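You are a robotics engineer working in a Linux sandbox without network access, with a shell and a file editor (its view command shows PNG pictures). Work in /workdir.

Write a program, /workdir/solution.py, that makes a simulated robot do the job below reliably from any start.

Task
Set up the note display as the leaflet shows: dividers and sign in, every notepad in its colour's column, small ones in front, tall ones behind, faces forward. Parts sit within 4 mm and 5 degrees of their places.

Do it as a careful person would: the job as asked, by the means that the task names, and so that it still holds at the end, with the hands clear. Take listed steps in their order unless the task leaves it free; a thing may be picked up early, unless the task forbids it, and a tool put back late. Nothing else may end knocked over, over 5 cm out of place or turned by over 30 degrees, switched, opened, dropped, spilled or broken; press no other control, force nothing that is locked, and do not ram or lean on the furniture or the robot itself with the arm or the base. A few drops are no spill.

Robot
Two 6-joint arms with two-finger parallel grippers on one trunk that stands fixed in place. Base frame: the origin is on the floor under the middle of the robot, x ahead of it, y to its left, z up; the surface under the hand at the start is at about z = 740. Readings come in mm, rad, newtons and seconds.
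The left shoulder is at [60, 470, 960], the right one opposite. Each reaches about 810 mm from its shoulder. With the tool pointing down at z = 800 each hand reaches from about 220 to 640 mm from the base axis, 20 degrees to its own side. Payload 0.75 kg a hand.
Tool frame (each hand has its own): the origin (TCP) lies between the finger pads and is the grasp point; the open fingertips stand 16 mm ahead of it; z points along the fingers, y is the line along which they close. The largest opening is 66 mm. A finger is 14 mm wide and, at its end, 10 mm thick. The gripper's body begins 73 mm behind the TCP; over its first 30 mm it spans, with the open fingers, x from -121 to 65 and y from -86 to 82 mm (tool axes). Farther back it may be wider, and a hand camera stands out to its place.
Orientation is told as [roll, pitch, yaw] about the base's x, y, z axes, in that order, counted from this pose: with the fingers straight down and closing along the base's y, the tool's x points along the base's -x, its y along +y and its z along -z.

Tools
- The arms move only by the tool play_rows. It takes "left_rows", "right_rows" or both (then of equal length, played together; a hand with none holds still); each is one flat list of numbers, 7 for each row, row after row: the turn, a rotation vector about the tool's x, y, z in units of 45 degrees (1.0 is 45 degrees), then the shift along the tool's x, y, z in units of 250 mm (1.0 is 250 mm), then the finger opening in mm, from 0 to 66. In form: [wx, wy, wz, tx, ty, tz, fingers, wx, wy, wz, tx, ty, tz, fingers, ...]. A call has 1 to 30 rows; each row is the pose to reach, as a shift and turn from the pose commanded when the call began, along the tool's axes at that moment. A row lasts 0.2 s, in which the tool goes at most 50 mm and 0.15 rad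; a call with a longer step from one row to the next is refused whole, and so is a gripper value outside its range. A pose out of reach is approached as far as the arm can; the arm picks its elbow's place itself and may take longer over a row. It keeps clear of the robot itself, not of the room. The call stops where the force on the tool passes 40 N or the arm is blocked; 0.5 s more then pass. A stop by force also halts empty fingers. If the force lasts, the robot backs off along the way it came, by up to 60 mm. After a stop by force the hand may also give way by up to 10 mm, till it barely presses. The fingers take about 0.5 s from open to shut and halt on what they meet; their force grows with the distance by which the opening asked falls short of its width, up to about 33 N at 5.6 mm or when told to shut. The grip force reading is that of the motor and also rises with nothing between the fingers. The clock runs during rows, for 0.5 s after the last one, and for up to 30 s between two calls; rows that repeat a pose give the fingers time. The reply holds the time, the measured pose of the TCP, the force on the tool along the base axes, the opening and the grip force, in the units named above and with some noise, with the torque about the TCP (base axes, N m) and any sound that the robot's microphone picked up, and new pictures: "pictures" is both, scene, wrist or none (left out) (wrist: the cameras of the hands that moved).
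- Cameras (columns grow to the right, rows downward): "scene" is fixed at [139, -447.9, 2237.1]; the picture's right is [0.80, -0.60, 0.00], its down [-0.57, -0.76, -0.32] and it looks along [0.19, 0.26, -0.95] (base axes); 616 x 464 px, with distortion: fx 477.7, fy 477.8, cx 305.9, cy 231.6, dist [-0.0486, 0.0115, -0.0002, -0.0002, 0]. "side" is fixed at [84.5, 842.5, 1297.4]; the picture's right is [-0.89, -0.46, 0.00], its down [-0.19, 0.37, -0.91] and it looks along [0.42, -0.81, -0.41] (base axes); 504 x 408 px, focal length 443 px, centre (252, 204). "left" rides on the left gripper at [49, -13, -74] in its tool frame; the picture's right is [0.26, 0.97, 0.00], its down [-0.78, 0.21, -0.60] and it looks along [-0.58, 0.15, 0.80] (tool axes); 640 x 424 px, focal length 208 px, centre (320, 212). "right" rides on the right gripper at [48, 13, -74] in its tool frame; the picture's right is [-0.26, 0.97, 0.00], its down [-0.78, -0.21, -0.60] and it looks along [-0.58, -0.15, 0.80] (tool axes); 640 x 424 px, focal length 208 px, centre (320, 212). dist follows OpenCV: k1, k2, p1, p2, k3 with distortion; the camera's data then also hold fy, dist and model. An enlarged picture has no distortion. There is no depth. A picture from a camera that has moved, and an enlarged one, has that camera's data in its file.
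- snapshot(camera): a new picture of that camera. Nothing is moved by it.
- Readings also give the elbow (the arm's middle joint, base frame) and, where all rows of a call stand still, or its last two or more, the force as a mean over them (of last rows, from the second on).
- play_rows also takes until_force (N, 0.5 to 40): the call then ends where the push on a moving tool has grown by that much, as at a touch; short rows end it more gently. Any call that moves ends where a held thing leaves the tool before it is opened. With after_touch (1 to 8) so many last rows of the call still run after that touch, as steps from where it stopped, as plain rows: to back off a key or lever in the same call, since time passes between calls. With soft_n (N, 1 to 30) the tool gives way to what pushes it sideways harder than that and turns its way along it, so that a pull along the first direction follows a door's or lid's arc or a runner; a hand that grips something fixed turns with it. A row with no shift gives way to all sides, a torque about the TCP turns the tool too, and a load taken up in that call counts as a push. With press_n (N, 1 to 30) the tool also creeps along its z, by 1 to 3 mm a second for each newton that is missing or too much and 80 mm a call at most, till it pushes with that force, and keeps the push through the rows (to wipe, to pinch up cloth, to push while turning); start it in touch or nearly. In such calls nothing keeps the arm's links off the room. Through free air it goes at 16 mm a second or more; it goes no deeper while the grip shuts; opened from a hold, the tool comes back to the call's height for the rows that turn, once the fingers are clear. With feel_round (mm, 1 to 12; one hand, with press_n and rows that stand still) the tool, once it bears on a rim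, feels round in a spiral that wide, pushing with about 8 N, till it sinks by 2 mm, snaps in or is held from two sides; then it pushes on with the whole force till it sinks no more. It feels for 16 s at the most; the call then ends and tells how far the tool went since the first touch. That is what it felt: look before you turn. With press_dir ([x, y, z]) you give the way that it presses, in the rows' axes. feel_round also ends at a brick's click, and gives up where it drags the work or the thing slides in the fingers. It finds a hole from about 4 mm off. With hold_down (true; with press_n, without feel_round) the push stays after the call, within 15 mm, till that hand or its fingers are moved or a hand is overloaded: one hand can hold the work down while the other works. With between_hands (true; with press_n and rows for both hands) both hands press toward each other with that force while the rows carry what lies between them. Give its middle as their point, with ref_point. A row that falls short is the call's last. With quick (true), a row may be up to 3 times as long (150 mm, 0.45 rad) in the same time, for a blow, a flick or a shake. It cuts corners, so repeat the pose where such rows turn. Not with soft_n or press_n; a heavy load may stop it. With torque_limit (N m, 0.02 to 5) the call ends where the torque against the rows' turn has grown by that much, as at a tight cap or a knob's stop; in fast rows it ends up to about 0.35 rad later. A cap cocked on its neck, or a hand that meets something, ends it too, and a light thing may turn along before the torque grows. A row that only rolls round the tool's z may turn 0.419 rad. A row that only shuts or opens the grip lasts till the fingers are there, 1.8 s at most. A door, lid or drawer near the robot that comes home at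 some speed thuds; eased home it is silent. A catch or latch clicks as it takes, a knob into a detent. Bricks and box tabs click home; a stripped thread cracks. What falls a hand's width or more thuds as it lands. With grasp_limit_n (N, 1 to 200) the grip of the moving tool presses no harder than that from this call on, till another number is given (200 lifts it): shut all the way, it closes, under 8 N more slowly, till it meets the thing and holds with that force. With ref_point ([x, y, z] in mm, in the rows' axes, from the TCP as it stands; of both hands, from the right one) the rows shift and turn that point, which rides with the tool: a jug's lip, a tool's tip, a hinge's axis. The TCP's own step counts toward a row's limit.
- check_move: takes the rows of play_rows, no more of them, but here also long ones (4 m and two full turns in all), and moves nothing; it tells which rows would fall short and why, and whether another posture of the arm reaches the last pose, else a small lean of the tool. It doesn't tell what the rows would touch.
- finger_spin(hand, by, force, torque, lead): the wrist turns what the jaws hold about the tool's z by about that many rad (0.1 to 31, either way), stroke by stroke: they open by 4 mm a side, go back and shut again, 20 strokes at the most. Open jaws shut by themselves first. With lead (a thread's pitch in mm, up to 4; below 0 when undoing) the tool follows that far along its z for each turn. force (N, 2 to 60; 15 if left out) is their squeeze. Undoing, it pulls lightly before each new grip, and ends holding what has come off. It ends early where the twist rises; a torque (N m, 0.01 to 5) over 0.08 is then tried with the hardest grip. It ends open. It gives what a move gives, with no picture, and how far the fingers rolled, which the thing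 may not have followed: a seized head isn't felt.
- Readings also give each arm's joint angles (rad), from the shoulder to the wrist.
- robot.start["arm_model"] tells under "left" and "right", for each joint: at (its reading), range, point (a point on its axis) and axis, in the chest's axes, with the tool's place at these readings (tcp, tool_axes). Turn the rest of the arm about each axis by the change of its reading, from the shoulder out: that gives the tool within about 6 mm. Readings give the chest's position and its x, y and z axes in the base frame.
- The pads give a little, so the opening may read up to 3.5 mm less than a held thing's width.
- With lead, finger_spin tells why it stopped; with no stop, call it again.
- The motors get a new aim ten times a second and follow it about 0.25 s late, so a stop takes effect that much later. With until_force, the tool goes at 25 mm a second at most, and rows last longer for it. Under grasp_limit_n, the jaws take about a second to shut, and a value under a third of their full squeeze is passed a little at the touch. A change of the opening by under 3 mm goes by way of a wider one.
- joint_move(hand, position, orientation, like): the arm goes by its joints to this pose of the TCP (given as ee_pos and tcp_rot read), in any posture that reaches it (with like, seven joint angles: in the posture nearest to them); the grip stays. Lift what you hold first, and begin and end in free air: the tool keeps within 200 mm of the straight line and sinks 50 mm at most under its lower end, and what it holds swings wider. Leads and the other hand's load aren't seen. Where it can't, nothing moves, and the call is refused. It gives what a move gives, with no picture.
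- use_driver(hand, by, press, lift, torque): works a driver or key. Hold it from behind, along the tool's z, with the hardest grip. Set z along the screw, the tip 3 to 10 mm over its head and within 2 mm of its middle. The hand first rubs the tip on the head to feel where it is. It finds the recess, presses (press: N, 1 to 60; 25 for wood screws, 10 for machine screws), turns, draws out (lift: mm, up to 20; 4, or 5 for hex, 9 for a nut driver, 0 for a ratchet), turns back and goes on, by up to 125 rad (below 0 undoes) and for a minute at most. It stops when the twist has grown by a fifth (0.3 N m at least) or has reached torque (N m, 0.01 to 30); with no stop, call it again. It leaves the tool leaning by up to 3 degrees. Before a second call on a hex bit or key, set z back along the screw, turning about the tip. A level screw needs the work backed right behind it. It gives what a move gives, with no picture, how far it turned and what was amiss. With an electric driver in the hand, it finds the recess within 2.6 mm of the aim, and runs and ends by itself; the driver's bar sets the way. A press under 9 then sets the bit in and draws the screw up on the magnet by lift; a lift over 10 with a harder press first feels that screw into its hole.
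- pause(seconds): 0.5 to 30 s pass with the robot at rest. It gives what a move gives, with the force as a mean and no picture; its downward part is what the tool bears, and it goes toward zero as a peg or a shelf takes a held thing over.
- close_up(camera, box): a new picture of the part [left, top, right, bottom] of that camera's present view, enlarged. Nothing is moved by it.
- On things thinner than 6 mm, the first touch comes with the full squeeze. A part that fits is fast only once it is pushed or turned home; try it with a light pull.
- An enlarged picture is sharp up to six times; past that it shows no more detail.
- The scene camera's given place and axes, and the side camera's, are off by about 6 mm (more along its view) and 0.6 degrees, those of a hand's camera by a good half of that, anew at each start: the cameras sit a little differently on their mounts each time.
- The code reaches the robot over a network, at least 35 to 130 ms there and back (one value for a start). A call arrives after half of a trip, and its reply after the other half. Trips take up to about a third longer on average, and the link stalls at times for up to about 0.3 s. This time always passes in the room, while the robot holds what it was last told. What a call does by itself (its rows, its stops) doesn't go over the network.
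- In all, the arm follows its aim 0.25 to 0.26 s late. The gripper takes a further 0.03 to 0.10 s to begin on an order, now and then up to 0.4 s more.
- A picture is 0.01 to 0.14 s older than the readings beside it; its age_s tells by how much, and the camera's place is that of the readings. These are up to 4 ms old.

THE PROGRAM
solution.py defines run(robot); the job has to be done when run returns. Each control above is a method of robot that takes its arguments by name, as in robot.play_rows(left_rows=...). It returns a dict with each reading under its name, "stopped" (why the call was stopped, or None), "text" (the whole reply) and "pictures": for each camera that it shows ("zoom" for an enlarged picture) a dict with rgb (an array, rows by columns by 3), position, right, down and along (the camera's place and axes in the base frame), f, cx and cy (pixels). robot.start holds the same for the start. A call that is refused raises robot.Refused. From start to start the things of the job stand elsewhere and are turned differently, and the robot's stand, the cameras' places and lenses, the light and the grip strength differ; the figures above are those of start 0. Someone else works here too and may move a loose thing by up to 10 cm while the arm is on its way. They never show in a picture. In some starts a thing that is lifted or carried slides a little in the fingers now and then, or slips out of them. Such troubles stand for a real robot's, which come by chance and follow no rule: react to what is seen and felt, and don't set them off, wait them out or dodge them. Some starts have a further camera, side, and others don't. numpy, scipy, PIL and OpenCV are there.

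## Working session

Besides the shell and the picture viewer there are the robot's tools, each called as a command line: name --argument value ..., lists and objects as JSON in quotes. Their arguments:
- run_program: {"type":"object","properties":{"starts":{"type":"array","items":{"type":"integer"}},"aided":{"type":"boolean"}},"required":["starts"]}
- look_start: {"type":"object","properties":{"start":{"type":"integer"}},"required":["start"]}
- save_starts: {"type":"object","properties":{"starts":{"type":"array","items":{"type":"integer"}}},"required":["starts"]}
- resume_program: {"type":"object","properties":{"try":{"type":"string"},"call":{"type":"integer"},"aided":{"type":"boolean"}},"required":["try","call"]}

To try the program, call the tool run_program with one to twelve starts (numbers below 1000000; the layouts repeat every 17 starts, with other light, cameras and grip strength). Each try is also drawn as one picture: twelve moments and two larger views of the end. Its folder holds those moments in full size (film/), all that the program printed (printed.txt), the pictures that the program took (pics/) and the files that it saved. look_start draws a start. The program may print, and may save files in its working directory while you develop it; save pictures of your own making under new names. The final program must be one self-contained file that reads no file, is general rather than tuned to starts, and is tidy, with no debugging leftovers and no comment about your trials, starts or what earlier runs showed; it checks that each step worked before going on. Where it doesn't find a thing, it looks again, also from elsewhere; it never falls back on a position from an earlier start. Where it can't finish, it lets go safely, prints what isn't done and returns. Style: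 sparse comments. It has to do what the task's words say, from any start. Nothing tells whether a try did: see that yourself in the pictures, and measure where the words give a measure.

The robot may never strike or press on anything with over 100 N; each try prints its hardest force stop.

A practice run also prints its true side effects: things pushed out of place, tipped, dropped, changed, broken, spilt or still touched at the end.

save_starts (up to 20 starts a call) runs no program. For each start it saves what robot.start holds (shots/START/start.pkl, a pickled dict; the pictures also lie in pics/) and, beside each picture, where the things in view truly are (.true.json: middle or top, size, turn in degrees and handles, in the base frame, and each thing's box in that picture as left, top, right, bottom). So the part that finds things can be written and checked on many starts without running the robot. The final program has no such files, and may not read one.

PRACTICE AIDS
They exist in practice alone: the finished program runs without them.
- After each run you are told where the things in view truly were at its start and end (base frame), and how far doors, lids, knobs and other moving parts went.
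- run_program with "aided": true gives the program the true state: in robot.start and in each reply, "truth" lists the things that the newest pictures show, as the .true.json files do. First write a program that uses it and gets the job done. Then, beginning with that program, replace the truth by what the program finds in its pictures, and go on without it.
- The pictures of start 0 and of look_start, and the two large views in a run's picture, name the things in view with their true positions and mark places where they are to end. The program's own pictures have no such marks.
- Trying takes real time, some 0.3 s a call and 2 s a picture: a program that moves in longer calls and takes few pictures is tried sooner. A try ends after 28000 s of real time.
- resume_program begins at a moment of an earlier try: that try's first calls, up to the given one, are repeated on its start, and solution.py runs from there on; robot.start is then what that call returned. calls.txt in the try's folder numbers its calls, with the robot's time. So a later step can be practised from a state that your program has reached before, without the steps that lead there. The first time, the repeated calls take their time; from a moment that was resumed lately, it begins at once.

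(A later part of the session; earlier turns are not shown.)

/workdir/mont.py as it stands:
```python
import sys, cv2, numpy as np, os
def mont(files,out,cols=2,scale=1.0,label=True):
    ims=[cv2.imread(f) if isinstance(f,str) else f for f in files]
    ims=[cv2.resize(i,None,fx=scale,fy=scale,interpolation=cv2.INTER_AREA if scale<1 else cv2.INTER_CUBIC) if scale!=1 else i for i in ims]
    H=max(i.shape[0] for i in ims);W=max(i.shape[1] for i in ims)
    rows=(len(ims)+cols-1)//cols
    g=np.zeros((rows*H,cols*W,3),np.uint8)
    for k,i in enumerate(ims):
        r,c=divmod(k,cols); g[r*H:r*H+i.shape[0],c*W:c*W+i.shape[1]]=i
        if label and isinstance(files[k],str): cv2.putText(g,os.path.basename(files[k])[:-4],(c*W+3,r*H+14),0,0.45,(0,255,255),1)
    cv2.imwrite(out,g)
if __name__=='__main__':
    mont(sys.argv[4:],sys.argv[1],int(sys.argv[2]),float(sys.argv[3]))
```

```bash
cd /workdir; cat src/g_plan.py
```

```text
# ---------------------------------------------------------------- choosing the grasps

class Grasp:
    """The tool's pose in a part's frame, and the part's thickness there."""

    def __init__(self, arm, T, thick, cost=0.):
        self.arm, self.T, self.thick, self.cost = arm, T, thick, cost
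        self.opening, self.parting = min(66, thick + (14 if thick < 2 else 11)), thick + 8
        self.entry = self.exit = self.ending = None
        self.across = abs(T[0, 1]) < .5

    def like(self, other):
        return self.arm is other.arm and norm(gap(self.T, other.T) * WEIGHTS) < 50


def pinch(arm, tip, tilt, roll, thick, cost, lean=0.):
    """A grasp across the part's thickness; above 0 its tilt points the fingers along the part's y."""
    T = shift(*tip) @ turn(y=lean) @ turn(x=tilt) @ turn(z=roll) @ pose(DOWN) @ shift(z=-16)
    return Grasp(arm, T, thick, cost)


def header_pinch(arm, part, y, tilt, roll, cost, depth=18):
    (x0, z0), (x1, top) = HEADERS[part.kind]
    slope = (x1 - x0) / (top - z0)
    z = max(BLOCKS[part.kind] + 6 + 4 * abs(np.sin(tilt * DEG)), top - 8 - depth * np.cos(tilt * DEG))
    return pinch(arm, (x0 + slope * (z - z0), y, z), tilt, roll, .5, cost, slope / DEG)


def usual_grasps(arm, part):
    """Grasps from above and from the arm's own side."""
    side, found = arm.side, []
    if part.kind == 'divider':
        for tilt, (y, z) in itertools.product(range(15, 56, 5), ((8, 77), (-12, 63), (-30, 52))):
            found.append(pinch(arm, (0, y, z), tilt, 90, 4.8, (8 - y) / 80))
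    elif part.kind == 'sign':
        for tilt, y in itertools.product(range(10, 61, 10), (0, 25, 50)):
            found.append(pinch(arm, (0, -side * y, 60), side * tilt, side * 90, 4., 0))
    else:
        for tilt, y in itertools.product(range(0, 61, 10), (-10, 0, 10, 20)):
            found += [header_pinch(arm, part, -side * y, side * tilt, side * roll, .5 * (roll < 0))
                      for roll in ((90, -90) if tilt <= 20 else (90,))]
        for tilt, y in itertools.product(range(20, 61, 10), (8, 16, 22)):
            found.append(pinch(arm, (0, -side * y, BLOCKS[part.kind] - 17), side * tilt, side * 90, 9.3, .1))
    for grasp in found:
        grasp.cost += .5 * (np.arccos(-grasp.T[2, 2]) / (60 * DEG)) ** 2 + .4 * (grasp.T[1, 3] / (.7 * part.shape.hi[1])) ** 2
    return found


def odd_grasps(arm, part):
    """Grasps from all round."""
    plate, found = part.shape.solids[0], []
    middle, rims = plate.points.mean(0), plate.planes[np.abs(plate.planes[:, 0]) < .5]
    for tilt in range(0, 360, 20):
        across, way = turn(x=tilt)[:3, 1], -turn(x=tilt)[:3, 2]
        for offset in np.abs((plate.points - middle) @ across).max() * np.array([-.55, 0, .55]):
            start, slope = middle + offset * across, rims[:, :3] @ way
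            tip = start + way * (22 - ((rims[:, :3] @ start + rims[:, 3])[slope < -1e-6] / slope[slope < -1e-6]).min())
            if (rims[:, :3] @ tip + rims[:, 3]).max() < -8:
                cost = .8 + (norm(tip - middle) / 60) ** 2
                found += [pinch(arm, tip, tilt, roll, 2 * plate.points[:, 0].max() + .1, cost) for roll in (90, -90)]
    if part.kind in ROWS:
        spots = (-20, 18), (0, 18), (20, 18), (-12, 3), (12, 3)
        found += [header_pinch(arm, part, y, tilt, roll, 1.2 + (18 - depth) / 15, depth)
                  for (y, depth), tilt, roll in itertools.product(spots, range(-60, 61, 20), (90, -90))]
    return found


def from_above(part, tip, heading, lean=0.):
    """The tool's pose, in a lying part's frame, with the fingertips at this point and pointing down."""
    down = aimed(np.array([-np.sign(part.world()[2, 0]), 0, 0]), UP, (0, 0, 0))
    return shift(*tip) @ turn(x=heading) @ turn(z=lean) @ down @ shift(z=-TIP - abs(lean) / 8)


def flat_grasps(arm, part):
    """For a part on its face or back: from above, across a place that is narrow enough."""
    spans = {'small': [((1.2, y, 26.3), 0, 51.7) for y in (-12, 12)],
             'divider': [((-2.4 * np.sign(part.world()[2, 0]), -53.8, 24.8), 18.3, 55.5)]}.get(part.kind, [])
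    return [Grasp(arm, from_above(part, tip, heading, lean) @ turn(z=roll), width, 1 + abs(lean) / 9)
            for (tip, heading, width), lean, roll in itertools.product(spans, (0, -18, 18), (0, 180))]


def tight(room, wanted=9.):
    return np.inf if room < -2.5 else 6 * (max(0, wanted - room) / wanted) ** 2 + 8 * (room < 0)


class Planner:
    def __init__(self, world):
        self.world = world

    def obstacles(self, part):
        return [node for node in self.world.things() if node is not part] + self.world.room

    def cost(self, grasp, part, W, lift, opening):
        """How awkward it is to hold the part so at this pose and straight above it."""
        arm, T = grasp.arm, W @ grasp.T
        stretch = max(arm.joints.stretch(raised(T, h)) for h in (0, lift))
        if stretch > 605:
            return np.inf
        hand, table = arm.ghost(T, opening), self.world.room[:1]
        if clearance(hand[1:], table, 0) < -1.5:
            return np.inf
        room = min(clearance(hand, [node for node in self.obstacles(part) if node not in table], 10),
                   clearance(hand[:1], table, 10) - 3, clearance(hand[:1], [Node(W, None, part.shape)], 10) + 6)
        return tight(room) + .5 * (max(0, stretch - 555) / 20) ** 2

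    def strain(self, grasp, W, lift):
        """How near the arm comes to a straight elbow or wrist, at this pose of the part and straight above it."""
        postures = [grasp.arm.best_posture(raised(W @ grasp.T, h)) for h in (0, lift)]
        if any(q is None for q in postures) or postures[0][4] * postures[1][4] < 0 and abs(postures[0][3]) < 1.2:
            return np.inf
        return max(8 * max(0, 1 - abs(q[4]) / .35) ** 2 + 12 * max(0, 1 - (q[2] - .2) / .8) ** 2 for q in postures)

    def picking(self, grasp, part):
        """The cost of taking the part so where it is. Sets the ways in and out."""
        W, arm, lift = part.world(), grasp.arm, 70 if 9 < grasp.thick < 10 else 50
        cost = self.cost(grasp, part, W, lift, grasp.opening)
        if np.isfinite(cost):
            cost += self.strain(grasp, W, lift) + 3 * sum(grasp.like(other) for other in part.missed)
        grasp.entry, grasp.exit = UP, 45 * UP
        if part.parent is part.rack or not np.isfinite(cost):
            return cost
        T, obstacles = W @ grasp.T, self.obstacles(part)
        back = -T[:3, 2]
        ways = [way / norm(way) for way in (UP, back, UP + back, W[:3, 2], W[:3, 0] + UP, UP - W[:3, 0]) if way[2] > .1]
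        rooms = [min(clearance(arm.ghost(shift(*way * d) @ T, grasp.opening), obstacles, 10) for d in (15, 32, 55))
                 if abs(way @ T[:3, 1]) < .1 and way @ back > .4 and arm.best_posture(shift(*way * 60) @ T) is not None else -9
                 for way in ways]
        grasp.entry, cost = ways[np.argmax(rooms)], cost + tight(max(rooms)) / 2
        options = []
        for way in ways:
            rooms = []
            while len(rooms) < 11 and (len(rooms) < 4 or rooms[-1] < 9):
                M = shift(*way * 11 * (len(rooms) + 1))
                rooms.append(clearance(arm.ghost(M @ T, grasp.thick) + [Node(M @ W, None, part.shape)], obstacles, 10))
            far = arm.joints.stretch(M @ T) > 605
            options.append((max(0, -min(rooms)) + .3 * max(0, 5 - rooms[-1]) + 1 - way[2] + 5 * far, len(options), M[:3, 3]))
        grasp.exit = min(options)[2]
        return cost + min(options)[0]

    def putting(self, grasp, part):
        """The least cost of letting go at the part's place. Sets the part's pose for it, in the place's frame."""
        options, lift = [], MOUTHS[part.kind][0] + 10
        most = {'tall': 2, 'square': 3.5, 'small': 4.5}.get(part.kind, 0)
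        for height, lean, cost in ((1.5, 0, 0), (4, 0, .4), (2.5, .55, .6), (7, 0, 1.2), (4, 1, 1.6), (7, .55, 1.8), (7, 1, 2.4)):
            if not options or min(options)[0] > cost:
                E = shift(z=height) @ turn(y=-lean * most)
                options.append((cost + self.cost(grasp, part, part.goal.world() @ E, lift, grasp.parting), len(options), E))
        cost, i, grasp.ending = min(options)
        return cost + self.strain(grasp, part.goal.world() @ grasp.ending, lift) if np.isfinite(cost) else cost

    def meeting(self, part, give, take):
        """The cost of passing the part on between these grasps, and its pose for that."""
        a, b = give.arm.ghost(give.T, give.opening + 6), take.arm.ghost(take.T, take.opening + 6)
        cost = tight(clearance(a, b, 24) - 6, 18.)
        if not np.isfinite(cost):
            return cost, None
        left, right = (g.T[:3, 2] for g in sorted((give, take), key=lambda g: g.arm.side))
        level, options = inv(aimed(-left - right, right - left, (0, 0, 0))), []
        if norm(rotvec(level)) < 21 * DEG:
            level = np.eye(4)
        for x, y, z, roll, pitch in itertools.product((-135, -100), (-60, -20, 20), (245, 285), (0, -20, 20), (0, -30, 30)):
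            W = (shift(self.world.display.T[0, 3] + x, y, TABLE + z) @ turn(x=roll) @ turn(y=pitch) @ level
                 @ shift(*-(give.T + take.T)[:3, 3] / 2))
            stretch = max(g.arm.joints.stretch(W @ g.T) for g in (give, take))
            extra = (max(0, stretch - 520) / 30) ** 2 + .3 * (z > 245) + .1 * (x < -100) + .7 * bool(roll) + .7 * bool(pitch)
            options.append((extra, len(options), W))
        best = np.inf, None
        for extra, i, W in sorted(options)[:40:1 if level[2, 2] > .999 else 2]:
            if cost + extra >= best[0]:
                break
            extra += sum(max(self.strain(g, W @ g.T @ shift(z=z) @ inv(g.T), 0) for z in (0, -55)) for g in (give, take))
            bodies = [Node(W, None, part.shape)] + [n for g in (give, take) for n in g.arm.ghost(W @ g.T, g.opening)]
            if cost + extra < best[0] and clearance(bodies, self.obstacles(part)) > 20:
                best = cost + extra, W
        return best

    def chain(self, part, grasps, held):
        """The cheapest run of grasps from picking to putting. The costs are only worked out where they may matter."""
        own = np.array([g.cost for g in grasps])
        first, last, known = np.where(np.arange(len(own)) > 0, np.inf, 0) if held else own.copy(), 0 * own, {}
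        ways, tips, sides = (np.array(v) for v in zip(*((g.T[:3, 2], apply(g.T, (0, 0, 8)), g.arm.side) for g in grasps)))
        angle = np.arccos(np.clip(ways @ ways.T, -1, 1)) / DEG
        links = np.where((sides[:, None] != sides) & (np.abs(angle - 105) < 56) & (norm(tips[:, None] - tips, axis=2) > 20),
                         3 + own + (np.maximum(0, np.abs(angle - 100) - 25) / 25) ** 2, np.inf)
        last[[g.across or apply(g.T, (0, 0, -60))[2] < .75 * part.shape.hi[2] for g in grasps]] = np.inf
        last[(np.abs(tips + 8 * ways) > part.shape.hi - 4)[:, 1:].any(1)] = np.inf
        links[:, [g.across for g in grasps]] = np.inf
        for _ in range(3000):
            to_go = [last]
            for _ in range(3):
                to_go.append((links + to_go[-1]).min(1))
            passes, i = divmod((first + to_go).argmin(), len(own))
            total, run = first[i] + to_go[passes][i], [i]
            if total > 40:
                break
            for k in reversed(range(passes)):
                run.append((links[run[-1]] + to_go[k]).argmin())
            if not held and ('pick', i) not in known:
                first[i] += known.setdefault(('pick', i), self.picking(grasps[i], part))
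            elif ('put', run[-1]) not in known:
                last[run[-1]] += known.setdefault(('put', run[-1]), self.putting(grasps[run[-1]], part))
            else:
                new = next(((a, b) for a, b in zip(run, run[1:]) if ('pass', a, b) not in known), None)
                if new is None:
                    return total, [grasps[k] for k in run], [known['pass', a, b][1] for a, b in zip(run, run[1:])]
                links[new] += known.setdefault(('pass', *new), self.meeting(part, *(grasps[k] for k in new)))[0]
        return np.inf, None, None

    def plan(self, part):
        """The grasps to take the part through, from the present one if it is held, and its poses for passing it on."""
        held = [Grasp(arm, inv(part.T), arm.opening + .3) for arm in self.world.arms if arm.held is part]
        grasps, best = held + [g for arm in self.world.arms for g in usual_grasps(arm, part)], (np.inf,)
        if part.parent is not None:
            best = self.chain(part, grasps, held)
        if best[0] > 13:
            kinds = [odd_grasps] + [flat_grasps] * part.lying()
            grasps += [g for kind in kinds for arm in self.world.arms for g in kind(arm, part)]
            best = min(best, self.chain(part, grasps, held), key=lambda b: b[0])
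        if not np.isfinite(best[0]):
            return None, None
        trace('PLAN', part, best[0], *[describe(g) for g in best[1]], deg(best[1][-1].ending)[[1, 5]], *[W[:3, 3] for W in best[2]])  # dev
        return best[1:]

    def push(self, part):
        """Where shut fingers start to push a leaning pad's upper edge toward its foot, and how far they go."""
        W, options = part.world(), []
        top = apply(W, (0, 0, part.shape.hi[2]))
        way = (W[:3, 3] - top) * [1, 1, 0]
        length, way = norm(way) - 29 + .15 * (top[2] - TABLE), way / norm(way)
        frame = inv(W) @ aimed(UP, np.cross(UP, way * np.sign(way[0])), top - 23 * way - 9 * UP)
        for arm, tilt in itertools.product(self.world.arms, range(0, 51, 10)):
            push = Grasp(arm, frame @ pinch(arm, (0, 0, 0), arm.side * tilt, arm.side * 90, 0, 0).T, 0)
            push.exit = way
            cost = self.cost(push, part, W, 45, 1) + tilt / 60
            if np.isfinite(cost):
                options.append((cost + max(self.strain(push, shift(*way * d) @ W, 45) for d in (0, length)), len(options), push))
        if not options or not np.isfinite(min(options)[0]):
            raise Trouble(f'the {part} leans on its neighbour, out of reach')
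        return min(options)[2], length

    def post(self, arm, target, normal, busy):
        """A pose from which this hand's camera sees a face at the target well, clear of the busy bodies."""
        options, obstacles = [], self.obstacles(None) + busy
        for heading, dip, distance in itertools.product(range(5, 66, 15), range(25, 56, 10), (240, 290, 340, 400)):
            frame = turn(z=heading * arm.side) @ turn(y=dip)
            T = shift(*target) @ frame @ shift(-distance) @ turn(y=14 - 90) @ pose(DOWN) @ shift(-48, 0, 74)
            cost = 4 * (1 - abs(frame[:3, 0] @ normal)) ** 2 + distance / 300 + (max(0, arm.joints.stretch(T) - 540) / 30) ** 2
            options.append((cost + norm(gap(arm.tool.T, T) * WEIGHTS) / 2000, len(options), T))
        best = np.inf, None
        for cost, i, T in sorted(options):
            if cost >= best[0]:
                break
            q = arm.best_posture(T)
            if q is not None:
                cost += tight(clearance(arm.ghost_at(q), obstacles, 60) - 20, 40.) + 3 * max(0, 1 - q[4] / .35)
                best = min(best, (cost, T), key=lambda o: o[0])
        trace('  post', arm.hand, best[0], target, best[1][:3, 3] if best[1] is not None else None)  # dev
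        if best[1] is None:
            raise Trouble('no place found to watch from')
        return best[1]

    def route(self, arm, T):
        """Postures that take the hand, with what it holds, through free air to this pose."""
        goal = arm.best_posture(T)
        if goal is None:
            goal = arm.joints.limited(arm.posture(T))
            if norm(gap(arm.true_pose(goal), T) * WEIGHTS) > 15:
                raise Trouble('the place is out of reach')
        obstacles = self.obstacles(arm.held) + self.world.other(arm).bodies
        ends = [(q, clearance(arm.ghost_at(q), obstacles)) for q in (arm.q, goal)]

        def spare(q):
            wanted = min(22, *(room - 2 + 50 * np.abs(q - end).max() for end, room in ends))
            return clearance(arm.ghost_at(q), obstacles) - wanted

        def weakest(stops, bound):
            """The least room to spare on the way through these postures, with the leg and the posture that have it."""
            worst = np.inf, 0, stops[0]
            for leg, (a, b) in enumerate(zip(stops, stops[1:])):
                steps = np.linspace(a, b, int(np.abs(b - a).max() / .035) + 3)
                for q in steps[np.argsort(np.arange(len(steps)) % 4, kind='stable')]:
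                    worst = min(worst, (spare(q), leg, q), key=lambda w: w[0])
                    if worst[0] <= bound:
                        return worst
            return worst

        def lifted(q, height):
            T = raised(arm.true_pose(q), height)
            out = apply(T, arm.joints.wrist) - arm.joints.shoulder
            return arm.joints.limited(arm.posture(shift(*(-out[:2] * max(0, norm(out) - 585) / norm(out[:2]) * 1.1)) @ T, q))

        def choose(options, best):
            for stops in options:
                if best[0] < 0:
                    best = max(best, (*weakest(stops, best[0]), stops), key=lambda b: b[0])
            return best

        lifts = (0, 0), (0, 40), (40, 40), (90, 40), (40, 90), (100, 100), (150, 100), (100, 150)
        best = choose(([arm.q] + [lifted(q, h) for q, h in ((arm.q, up), (goal, down)) if h] + [goal]
                       for up, down in lifts), (-np.inf,))
        first = best[0]  # dev
        for repair in range(8):
            least, leg, q, stops = best
            if least >= 0:
                break
            ways = [UP, UP + [-1, 0, 0], [-1, 0, 0], UP + [0, 1, 0], UP + [0, -1, 0], [0, 1, 0], [0, -1, 0], UP + [1, 0, 0]]
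            vias = (arm.joints.displaced(q, np.multiply(way, far)) for far in (15, 35, 70, 120, 180) for way in ways)
            legs = choose(([stops[leg], via, stops[leg + 1]] for via in vias if spare(via) >= 0), (least + .5, 0, q, None))[3]
            if legs is None:
                break
            best = choose([stops[:leg] + legs + stops[leg + 2:]], (-np.inf,))
        trace('  route', arm.hand, first, repair, best[0], len(best[3]), np.array([e[1] for e in ends]))  # dev
        if best[0] < -4 and clearance(arm.ghost_at(best[2]), obstacles) < 8:
            raise Trouble('no free way found')
        return arm.swing(*best[3][1:])
```

```bash
cd /workdir; cat src/e_arm.py; sed -n 222,240p runs/050_start850021/calls.txt | cut -c1-260
```

```text
# ---------------------------------------------------------------- moving the arms

class Trouble(Exception):
    """A step did not work."""


class Lost(Trouble):
    """A held part is not seen in the hand."""


class Slid(Trouble):
    """A held part has been seen to lie otherwise in the fingers than planned."""


class Regression:
    """A Gaussian process over an arm's postures: a linear part, and one that holds only near a posture."""

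    def __init__(self, length, most):
        self.length, self.most, self.seen, self.factor = length, most, [], None

    def near(self, a, b):
        d = norm((a[:, None] - b) * [1, 1, 1, .5, .5, .3], axis=2) / self.length
        return (1 + d) * np.exp(-d)

    def add(self, q, linear, local, value, noise):
        self.seen.append((q, linear, local, value, noise))
        if len(self.seen) > self.most:
            Q = np.array([s[0] for s in self.seen])
            del self.seen[np.triu(self.near(Q, Q), 1)[:self.most // 2].sum(1).argmax()]
        qs, linear, local, values, noises = zip(*self.seen)
        self.Q, self.linear, self.local, self.n = np.array(qs), np.vstack(linear), np.vstack(local), len(value)
        K = np.kron(self.near(self.Q, self.Q), np.ones((self.n, self.n))) * (self.local @ self.local.T)
        self.factor = cho_factor(K + self.linear @ self.linear.T + block_diag(*noises))
        self.weights = cho_solve(self.factor, np.concatenate(values))

    def link(self, q, linear, local):
        return linear @ self.linear.T + np.repeat(self.near(q[None], self.Q), self.n) * (local @ self.local.T)

    def mean(self, q, linear, local):
        return self.link(q, linear, local) @ self.weights if self.seen else np.zeros(len(linear))

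    def doubt(self, q, linear, local):
        K = linear @ linear.T + local @ local.T
        if self.seen:
            link = self.link(q, linear, local)
            K = K - link @ cho_solve(self.factor, link.T)
        return K


class Arm:
    """One arm. It learns how far its true pose is from its readings, and how far each joint trails its command."""

    def __init__(self, robot, hand):
        self.robot, self.hand, self.joints = robot, hand, Joints(robot.start, hand)
        self.side = self.joints.side
        self.tool = Node(np.eye(4), None, hand_shape(self.side))
        self.fingers = [Node(np.eye(4), self.tool, finger_shape(k)) for k in (-1, 1)]
        self.links = [Node(np.eye(4), None, LINK) for _ in range(2)]
        self.bodies = [self.tool] + self.fingers + self.links
        self.camera = Node(inv(tool_pose(robot.start, hand)) @ camera_pose(robot.start['pictures'][hand]), self.tool)
        self.error = Regression(.25, 70)
        self.lags = [Regression(.2, 40) for _ in range(6)]
        self.grip, self.held, self.command, self.way, self.stopped = 66., None, None, np.ones(6), None
        self.empty_force, self.least_force, self.retreat = 0., 0., None
        self.update(robot.start)

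    def update(self, reply):
        self.read, self.q = tool_pose(reply, self.hand), np.array(reply[self.hand + '_joint angles'])[JOINTS]
        self.opening, self.force = reply[self.hand + '_opening'], reply[self.hand + '_finger_force']
        self.tool.T = moved(self.read, self.error.mean(*self.error_terms(self.q)))
        for k, finger in zip((-1, 1), self.fingers):
            finger.T = shift(y=k * self.opening / 2)
        for link, T in zip(self.links, self.joints.links(self.q)):
            link.T = T

    def error_terms(self, q):
        T, J = self.joints.forward(q)
        base = np.eye(6)
        base[3:, :3] = np.cross(T[:3, 3] - [450, 0, TABLE], np.eye(3))
        own = np.kron(np.eye(2), T[:3, :3])
        return (q, np.c_[J * .035, base * np.repeat([.008, 8], 3), own * np.repeat([.01, 2.5], 3)],
                np.c_[J * .002, np.diag(np.repeat([.007, 1.5], 3))])

    def doubt(self):
        """The spread of the tool's true pose, in its own axes."""
        own = np.kron(np.eye(2), self.tool.T[:3, :3])
        K = own.T @ self.error.doubt(*self.error_terms(self.q)) @ own
        return np.linalg.cholesky(2 * K + np.diag(np.repeat([.006, 1.], 3)) ** 2)

    def learn(self, L):
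        """Takes the tool's present pose, with this spread, as seen."""
        L = np.kron(np.eye(2), self.tool.T[:3, :3]) @ L
        self.error.add(*self.error_terms(self.q), gap(self.read, self.tool.T), L @ L.T + np.diag(np.repeat([.001, .15], 3)) ** 2)

    def lag_terms(self, q, way):
        T, J = self.joints.forward(q)
        load = (J[5] + np.cross(J[:3].T, T[:3, :3] @ self.joints.wrist * .7)[:, 2]) / 500
        usual = -way * FRICTION - SAG * load * np.where(way * load > 0, 1, [1, .07, -.2, 1, 1, 1])
        return usual, [(q, np.array([[1, w, g, w * g]]) * s, np.array([[1, w]]) * .6 * s)
                       for w, g, s in zip(way, load, [.001, .004, .003, .002, .002, .002])]

    def lag(self, q, way):
        usual, terms = self.lag_terms(q, way)
        return usual + [r.mean(*t)[0] for r, t in zip(self.lags, terms)]

    def lag_now(self):
        J = self.joints.forward(self.q)[1] * WEIGHTS[:, None]
        return np.linalg.solve(J.T @ J + 4 * np.eye(6), J.T @ (gap(self.command, self.read) * WEIGHTS))

    def posture(self, T, q=None):
        """The joint angles at which the tool truly has this pose."""
        q = self.joints.solve(T, self.q if q is None else q)
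        for _ in range(2):
            q = self.joints.solve(moved(T, -self.error.mean(*self.error_terms(q))), q)
        return q

    def best_posture(self, T):
        """A posture for this pose, wherever the arm is now, or None if it is out of reach."""
        q = self.posture(T, self.joints.guess(moved(T, -self.error.mean(*self.error_terms(self.joints.guess(T))))))
        return q if norm(gap(self.true_pose(self.joints.limited(q)), T) * WEIGHTS) < 1 else None

    def ghost(self, T, opening):
        tool = Node(T, None, self.tool.shape)
        return [tool] + [Node(shift(y=k * opening / 2), tool, REACHING[k]) for k in (-1, 1)]

    def ghost_at(self, q):
        """The whole arm, with what it holds, in this posture."""
        hand = self.ghost(self.true_pose(q), self.opening if self.held else self.grip)
        held = [Node(self.held.T, hand[0], self.held.shape)] if self.held else []
        return hand + held + [Node(T, None, LINK) for T in self.joints.links(q)]

    def true_pose(self, q):
        return moved(self.joints.forward(q)[0], self.error.mean(*self.error_terms(q)))

    def jump(self, T, q=None):
        """Goes by the joints through free air, to the posture nearest to this one; afterwards the command is known."""
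        angles = Rotation.from_matrix(T[:3, :3] @ DOWN).as_euler('xyz')
        like = {} if q is None else {'like': np.insert(q, 2, 0).tolist()}
        try:
            reply = self.robot.joint_move(hand=self.hand, position=T[:3, 3].tolist(), orientation=angles.tolist(), **like)
        except self.robot.Refused as refusal:
            trace('REFUSED', refusal)  # dev
            return False
        return self.arrive(reply, T)

    def arrive(self, reply, command):
        self.update(reply)
        self.stopped, self.command = reply['stopped'], self.read if reply['stopped'] else command
        if self.stopped: trace('STOPPED', self.hand, reply['stopped'][:90])  # dev
        if self.held and self.opening < 2 and self.force < self.least_force:
            self.least_force = -np.inf
            raise Trouble(f'the {self.held} slipped in the fingers')
        return not self.stopped

    def commands(self, postures, free):
        """The poses to command so that the joints pass through these postures in spite of their friction."""
        here = self.joints.solve(self.read, self.q)
        lag, turned_at, last, out = self.lag_now(), here.copy(), here, []
        total = np.abs(np.diff([here] + list(postures), axis=0)).sum(0)
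        for q in postures:
            going = free & (total > .001) & (np.abs(q - last) > 1e-5)
            way = np.where(going, np.sign(q - last), self.way)
            turned_at = np.where(way != self.way, last, turned_at)
            lag, last, self.way = np.where(going, self.lag(q, way), lag), q, way
            T, J = self.joints.forward(q)
            out.append(moved(T, -J @ lag))
        return out, going, turned_at

    def play(self, poses, **options):
        path = []
        for T in poses:
            last = path[-1] if path else self.command
            step = untwist(inv(last) @ T)
            n = int(max(norm(step[:3]) / .14, norm(step[3:]) / 47)) + 1
            path += [blend(last, T, (i + 1) / n) for i in range(n)]
        while path:
            part, path = path[:30], path[30:]
            rows = [np.r_[untwist(inv(self.command) @ T) / np.repeat([np.pi / 4, 250], 3), self.grip] for T in part]
            reply = self.robot.play_rows(**{self.hand + '_rows': np.ravel(rows).tolist()}, **options)
            if not self.arrive(reply, part[-1]):
                return False
            if 'out of reach' in reply['text'] or norm(gap(self.command, self.read) * WEIGHTS) > 50:
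                # A row that falls short ends the call, and leaves the command unknown.
                trace('SHORT', self.hand, gap(self.command, self.read) * WEIGHTS, self.q, [l[:150] for l in reply['text'].split('\n') if not re.match(r'(left|right)[_ ](ee|tcp|ft|open|fing|joint|elb)|chest|clock', l)])  # dev
                self.command = self.read
                self.jump(self.read, self.q)
                return False
        return True

    def follow(self, postures, touching=False, free=True):
        poses, going, turned_at = self.commands(postures, free)
        if not self.play(poses):
            return False
        MOVES.append((self.hand, touching, self.q, turned_at, postures[-1], self.joints.solve(self.read, self.q), going, self.way, self.lag_now(), self.lag_terms(self.q, self.way)[0], len(postures)))  # dev
        usual, terms = self.lag_terms(self.q, self.way)
        if not touching and np.abs(self.lag_now() - usual).max() < .03:
            now = self.joints.solve(self.read, self.q)
            for j, miss in enumerate(self.lag_now() - usual):
                went, asked = ((q - turned_at)[j] * self.way[j] for q in (now, postures[-1]))
                if went > .002 or (asked > .002 and going[j]):
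                    stuck = 0 if went > .002 else .002 * self.way[j]
                    self.lags[j].add(*terms[j], [miss - stuck], np.eye(1) * (1.2 * SCATTER[j]) ** 2)
        return True

    def travel(self, postures):
        """Follows postures through free air. Where the wrist is nearly straight, rows may take it the wrong way round."""
        for straight, run in itertools.groupby(postures, lambda q: abs(q[4]) < .2):
            run = list(run)
            if not (all(self.jump(self.commands([q], True)[0][0], q) for q in run[::-3][::-1]) if straight else self.follow(run)):
                return False
        return True

    def line(self, *goals, step=20., touching=False):
        """Takes the tool along straight lines through these true poses."""
        postures, last, q = [], self.tool.T, self.q
        for T in goals:
            d = untwist(inv(last) @ T)
            n = int(max(norm(d[:3]) * 300, norm(d[3:])) / step) + 1
            for i in range(n):
                q = self.posture(blend(last, T, (i + 1) / n), q)
                postures.append(q)
            last = T
        return self.follow(postures, touching)

    def swing(self, *stops, step=30.):
        """The postures that take the joints evenly through these."""
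        stops = np.array((self.q,) + stops)
        places = [self.joints.forward(q)[0] for q in stops]
        lengths = [max(norm(d[:3]) * 300, norm(d[3:]), 1) for d in map(gap, places, places[1:])]
        along = np.cumsum([0] + list(np.maximum(lengths, np.abs(np.diff(stops, axis=0)).max(1) * 300)))
        s = np.linspace(0, 1, int(along[-1] / step) + 4)[1:]
        s = along[-1] * (.5 * s + .5 * s * s * (3 - 2 * s))
        return np.array([np.interp(s, along, angles) for angles in stops.T]).T

    def measure(self, T, point, within, degrees):
        """The way to this pose and the joints' effect on it, at a point of the tool and in units of the tolerance."""
        W = np.eye(6)
        W[3:, :3] = np.cross(self.tool.T[:3, :3] @ point, np.eye(3))
        W /= np.r_[np.broadcast_to(degrees, 3) * DEG, within][:, None]
        return W @ gap(self.tool.T, T), W @ self.joints.forward(self.q)[1]

    def nudge(self, T, point=(0, 0, 0), within=(1, 1, 1), degrees=1., touching=False):
        """A short move by those joints that help more than their friction harms."""
        miss, J = self.measure(T, point, within, degrees)
        options = []
        for used in list(itertools.product((0, 1), repeat=6))[1:]:
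            dq = np.linalg.lstsq(J * used, miss, rcond=None)[0]
            scatter = used * np.where(np.sign(dq) == self.way, SCATTER, 1.6 * SCATTER)
            options.append((norm(J @ dq - miss) ** 2 + norm(J * scatter) ** 2, tuple(dq), used))
        cost, dq, used = min(options)
        s = np.linspace(0, 1, int(norm(gap(self.tool.T, T)[3:]) / 5) + 2)[1:, None]
        return self.follow(self.joints.solve(self.read, self.q) + s * dq, touching, np.array(used, bool))

    def settle(self, T, point=(0, 0, 0), within=(1, 1, 1), degrees=1., tries=4, touching=False):
        """Corrects the pose till that point of the tool is within so many mm (base axes); gives the miss in these units."""
        for k in range(tries + 1):
            miss = np.abs(self.measure(T, point, within, degrees)[0]).max()
            if miss < 1 or k == tries:
                trace('  settled', k, self.measure(T, point, (1, 1, 1), 1)[0])  # dev
                return miss
            if not self.nudge(T, point, within, degrees, touching):
                return np.inf

    def squeeze(self, opening, **options):
        self.grip = float(min(opening, 66))
        return self.play([self.command] * 2, **options)

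    def shut_on(self, thick):
        """Shuts the fingers and tells whether they met something so thick. A card shows only in the motor's force."""
        self.squeeze(0)
        self.least_force = min(.9 * self.force, 1.12 * self.empty_force)
        return abs(self.opening - thick) < 1.8 + thick / 15 and self.force > 1.03 * self.empty_force

    def withdraw(self, step=8.):
        """Goes back the way the hand came, out of a slot or off a part."""
        if self.retreat is not None:
            if self.held is None and self.grip == 0:
                self.squeeze(self.opening + 12)
            self.line(self.retreat, step=step, touching=step < 10)
            self.retreat = None

    def view(self, points=None):
        """A picture of the hand's camera; with points, a close one of them."""
        if points is None:
            reply = self.robot.snapshot(camera=self.hand)
            self.wide = View(reply['pictures'][self.hand], self.camera)
            return self.wide
        return close_view(self.robot, self.hand, self.wide, points)
222 197.7 s close_up
223 199.6 s pause
224 202.6 s play_rows
225 209.0 s play_rows
226 209.1 s snapshot
227 209.1 s close_up
228 210.3 s play_rows
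229 210.4 s snapshot
230 210.5 s close_up
231 211.6 s play_rows
232 212.7 s play_rows
233 214.8 s play_rows
234 216.7 s play_rows
235 218.7 s play_rows
236 220.7 s play_rows
237 221.8 s play_rows
238 223.0 s play_rows
239 225.1 s play_rows
240 228.3 s play_rows
```

```bash
cd /workdir; grep -n "PLAN divider 0.63" -A14 runs/050_start850021/trace.txt | cut -c1-200; ls runs/050_start850021 runs/050_start850021/film; python3 mont.py v/a.png 2 1 runs/050_start850021/ov/054.jpg runs/050_start850021/ov/055.jpg runs/050_start850021/ov/028.jpg runs/050_start850021/ov/030.jpg; grep -i -E "stop|force|side|push" runs/050_start850021/printed.txt | head
```

```text
165:PLAN divider 0.63 |r tilt 15 lean 0 roll -1 th 4.8 at [0, 8, 77] [0.0, 1.5]
166-  route left 3.0 0 3.0 2 [25.0, 25.0]
167-  arrived left [-0.2, -0.0, 0.0, -1.4, 0.6, -0.2] [0.5, -0.4, 2.0, 0.4, 1.3, -0.8]
168-  route right -3.81 0 -3.81 4 [23.9, 9.6]
169-  arrived right [0.1, 0.1, 0.1, 2.4, -0.0, -2.2] [-0.2, 0.3, 1.8, 0.3, 0.9, -0.8]
170-  clear 30
171-  look right 0.73 [0.2, 0.2, 0.1, -1.2, 0.6, -2.8] [((0.86), [-0.0, -5.5, 1.0, 0.2, -0.0, -0.0], 'T[-5.5, -2.4, -0.3]')] 54
172-  look right 0.71 [0.0, 0.1, -0.0, -0.2, 0.2, -0.0] [((0.81), [-0.0, -0.6, -0.5, 0.6, 0.1, -0.0], 'T[-5.3, -2.3, -0.3]')] 55
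173-  settled 0 [0.2, -0.1, 0.1, 0.2, 0.9, 1.1]
174-  settled 4 [0.7, 4.4, -0.1, -13.7, 1.3, -32.1]
175-MISSED divider 0.0 23.9 [2.3, -3.5, -0.7, -18.9, -9.6, -26.2]
176-TROUBLE the fingers did not shut on the divider as they should [(0.1, 65.6), (23.9, 0.0)] [499.8, -544.4, 746.0] call 237
177-  route left 3.0 0 3.0 2 [25.0, 25.0]
178-  arrived left [-0.1, -0.3, -0.1, 0.2, 0.9, -1.0] [1.3, -0.3, 1.7, -0.0, 1.7, 0.3]
179-  route right 2.0 0 2.0 2 [8.5, 25.0]
runs/050_start850021:
calls.txt
film
film.png
moves.pkl
ov
pics
printed.txt
solution.py
states.pkl
trace.txt

runs/050_start850021/film:
00_0s.png
01_20s.png
02_43s.png
03_69s.png
04_91s.png
05_109s.png
06_150s.png
07_177s.png
08_221s.png
09_250s.png
10_280s.png
11_350s.png
```

View /workdir/v/a.png

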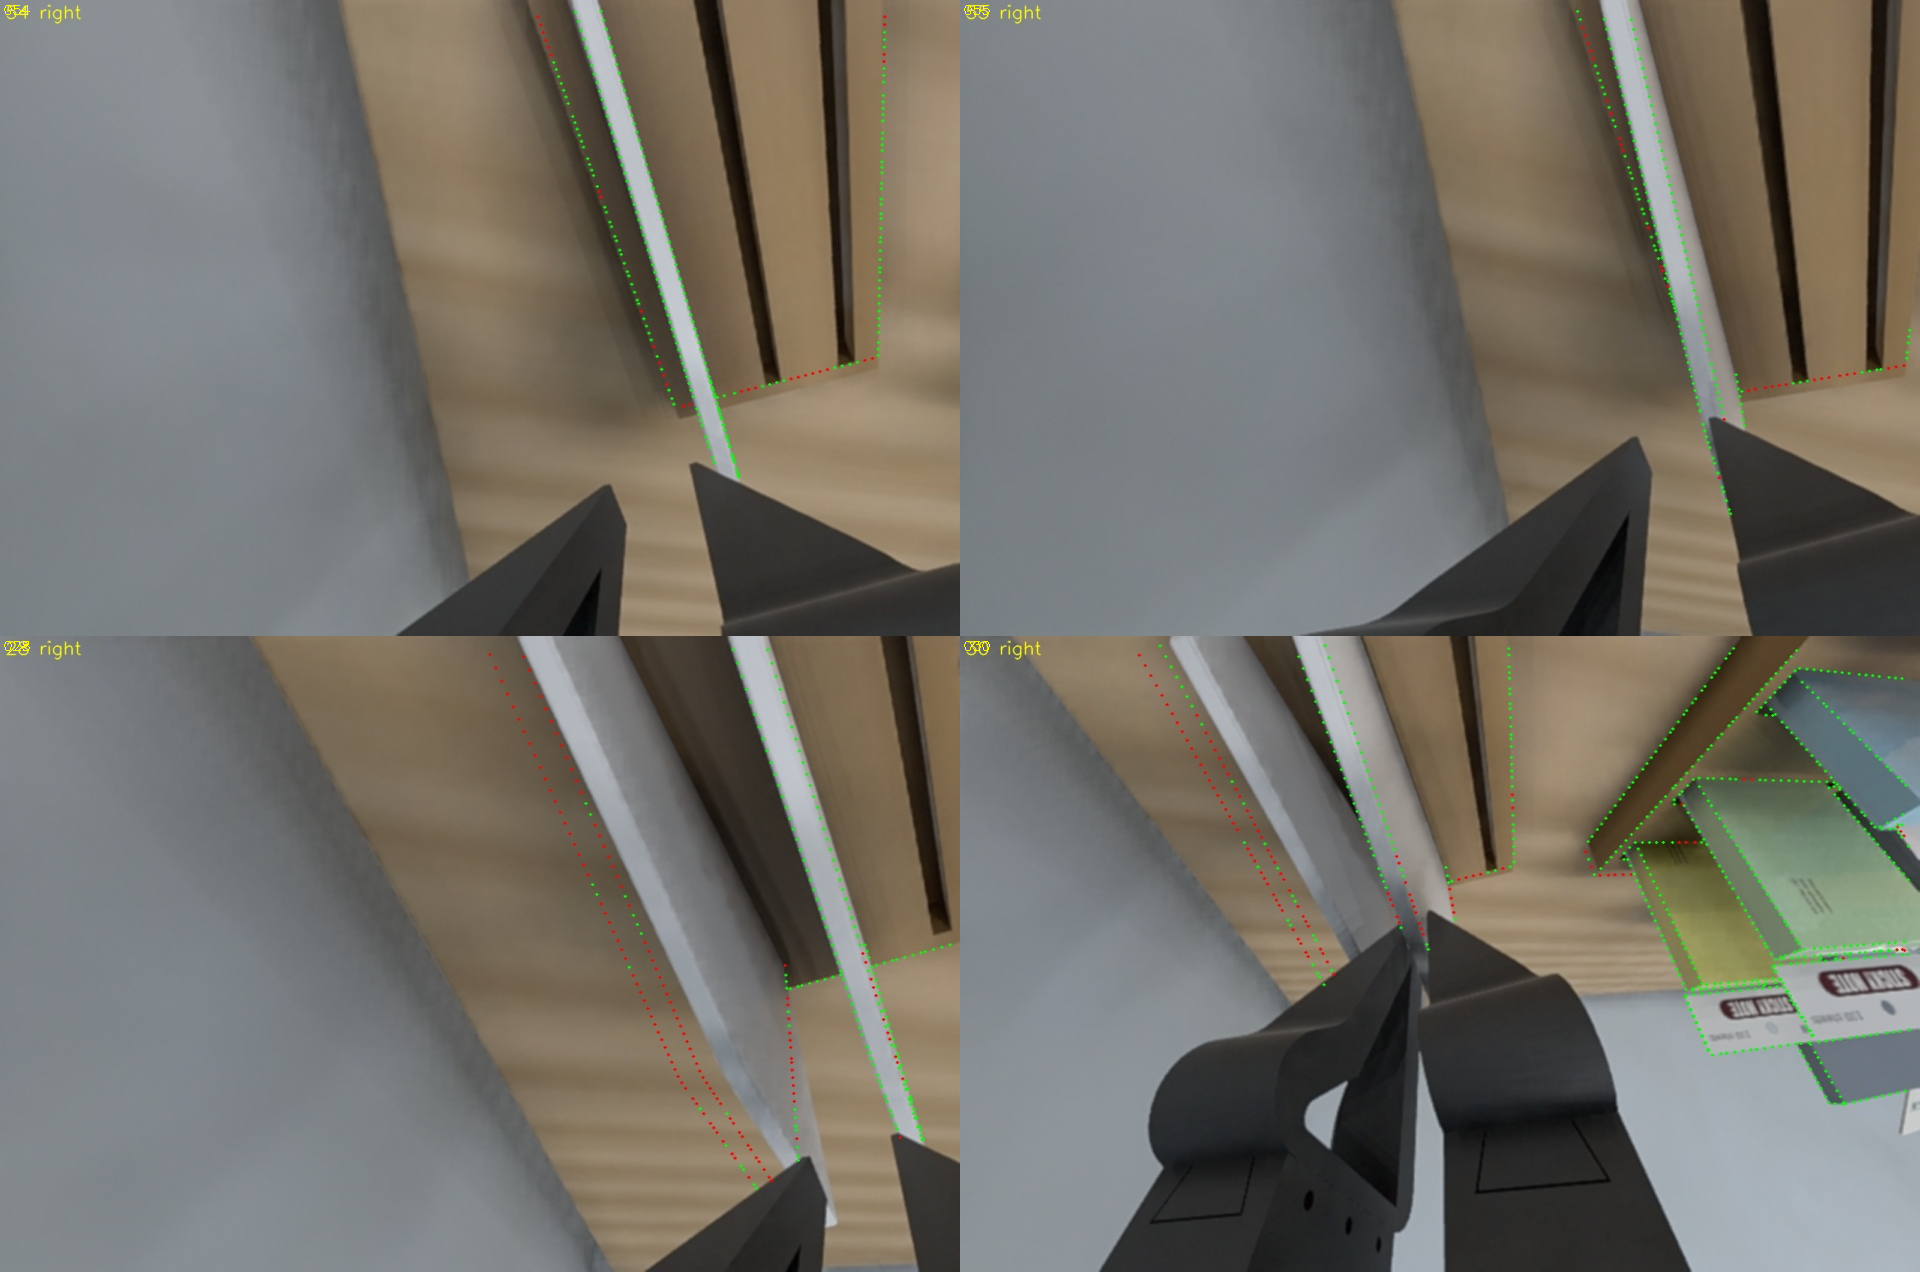

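```bash
cd /workdir; python3 -c "
from PIL import Image
im=Image.open('runs/050_start850021/film/08_221s.png'); print(im.size)
"; cat runs/050_start850021/printed.txt | tail -5; cat src/y_dev.py | head -90
```

```text
(640, 400)
[(np.True_, 1), (np.True_, 2), (False, 3)]


import time, pickle, os, re
np.set_printoptions(suppress=True, linewidth=200)
T00 = time.process_time()
LOGF = open('trace.txt', 'w') if os.path.basename(os.getcwd()) != 'workdir' else None
def trace(*a):
    a = [str(x).replace("np.float64", "") if isinstance(x, list) else x for x in a]
    print(file=LOGF, flush=True, *[np.round(x, 1).tolist() if isinstance(x, np.ndarray) else round(float(x), 2) if isinstance(x, (float, np.floating)) else x for x in a])
def deg(T):
    return untwist(T) * np.repeat([1 / DEG, 1], 3)
SHOT = [0]
def overlay(tag, view, bodies, only=None, sc=1.5):
    im = (255 * (np.clip(view.image[:, :, ::-1], 0, 255) / 255) ** .7).astype(np.uint8); im = cv2.resize(im, None, fx=sc, fy=sc, interpolation=cv2.INTER_CUBIC)
    m = Marks(view, bodies, 5, only)
    if len(m.px):
        o, w = m.edges(3); ok = ((np.abs(o) < 1.2) & (w > .1)).any(1)
        for p, k in zip(m.px, ok): cv2.circle(im, tuple(int(v) for v in np.round(((p + .5) * sc - .5) * 16)), 14, (0, 255, 0) if k else (0, 0, 255), -1, cv2.LINE_AA, 4)
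    SHOT[0] += 1; os.makedirs('ov', exist_ok=True); cv2.putText(im, '%d %s' % (SHOT[0], tag), (5, 18), 0, .6, (0, 255, 255), 1, cv2.LINE_AA)
    cv2.imwrite('ov/%03d.jpg' % SHOT[0], im)
    return SHOT[0]
MOVES = []
TRUTH = {}
class Spy:
    def __init__(self, robot): self._r = robot; TRUTH['n'] = 0
    def __getattr__(self, name):
        f = getattr(self._r, name)
        if name in ('start', 'Refused'): return f
        def call(**k):
            r = f(**k); TRUTH['n'] += 1
            if name in ('snapshot', 'close_up'): TRUTH['pics'] = TRUTH.get('pics', 0) + 1
            if r.get('truth'):
                t = r['truth']; t = t['things'] if isinstance(t, dict) else t
                if name == 'snapshot' and k.get('camera') == 'scene' or 'pictures' in r and r['pictures']: TRUTH.setdefault('log', []).append(t)
            return r
        return call
def truth_error(node):
    if 'log' not in TRUTH or not hasattr(node, 'kind'): return ''
    c = apply(node.world(), [{'tall': .1, 'square': 0, 'small': 0}.get(node.kind, 0), 0, {'tall': 66.2, 'square': 50.3, 'small': 37.7, 'divider': 59, 'sign': 42.3}[node.kind]])
    D = node.goal.parent.T
    c = c - D[:3, 3] + [round((D[0, 3] - 25) / 50) * 50 + 25, round((D[1, 3] + 90) / 50) * 50 - 90, 740]
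    for t in TRUTH['log'][:-5:-1]:
        d = [c - x['centre'] for x in t if node.kind in x['name']]
        if d and min(map(norm, d)) < 25: return 'T' + str(min(d, key=norm).round(1).tolist())
    return 'T?'
def dump():
    pickle.dump(MOVES, open('moves.pkl', 'wb')); pickle.dump(STATES, open('states.pkl', 'wb'))
STATES = []
def all_nodes(w):
    return [w.scene, w.display] + w.racks + w.parts + [p.goal for p in w.parts] + [n for a in w.arms for n in a.bodies + [a.camera]]
def state_of(w):
    N = all_nodes(w)
    return [None if n is None else (n.T.copy(), None if n.parent is None else N.index(n.parent), n.colour) for n in N]
def remember(w, views, before, free=()):
    N = all_nodes(w)
    STATES.append(dict(shot=SHOT[0], call=TRUTH.get('n'), views=[(v.n, N.index(v.camera)) for v in views], before=before, after=state_of(w),
                       free=[(N.index(n), L) for n, L in free], truth=TRUTH.get('log', [])[-len(views):], held=[a.held and N.index(a.held) for a in w.arms]))
def describe(g):
    z = g.T[:3, 2]
    return '|%s tilt %d lean %d roll %d th %.1f at %s' % (g.arm.hand[0], round(np.arctan2(z[1], -z[2]) / DEG), round(np.arcsin(z[0]) / DEG), np.sign(g.T[0, 1]), g.thick, apply(g.T, (0, 0, 16)).round().astype(int).tolist())
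def true_of(part):
    if 'log' not in TRUTH: return ''
    c = apply(part.world(), part.middle)
    t = min((x for x in TRUTH['log'][-1] if part.kind in x['name']), key=lambda x: norm(c - x['centre']), default=None)
    return t and (t['centre'], t['yaw'], t['tilt'])

KEPT = [0]
def keep(tag, *objects):
    if LOGF is None or not globals().get('KEEP'): return
    import sys, types
    mod = sys.modules.setdefault('solution', types.ModuleType('solution'))
    for k, v in list(globals().items()):
        if isinstance(v, type) and v.__module__ in (__name__, 'solution'): setattr(mod, k, v); v.__module__ = 'solution'
    class P(pickle.Pickler):
        def persistent_id(self, o): return 'robot' if type(o).__name__ in ('Spy', 'Butter') or isinstance(o, BaseException) else None
    KEPT[0] += 1; os.makedirs('keep', exist_ok=True)
    for o in objects:
        for c in o if isinstance(o, list) else []: c.view._gaps = None
    try: P(open('keep/%02d_%s.pkl' % (KEPT[0], tag), 'wb')).dump(objects)
    except Exception as e: trace('KEEPFAIL', repr(e))
def fetch(name):
    class U(pickle.Unpickler):
        def persistent_load(self, p): return None
    return U(open(name, 'rb')).load()
```

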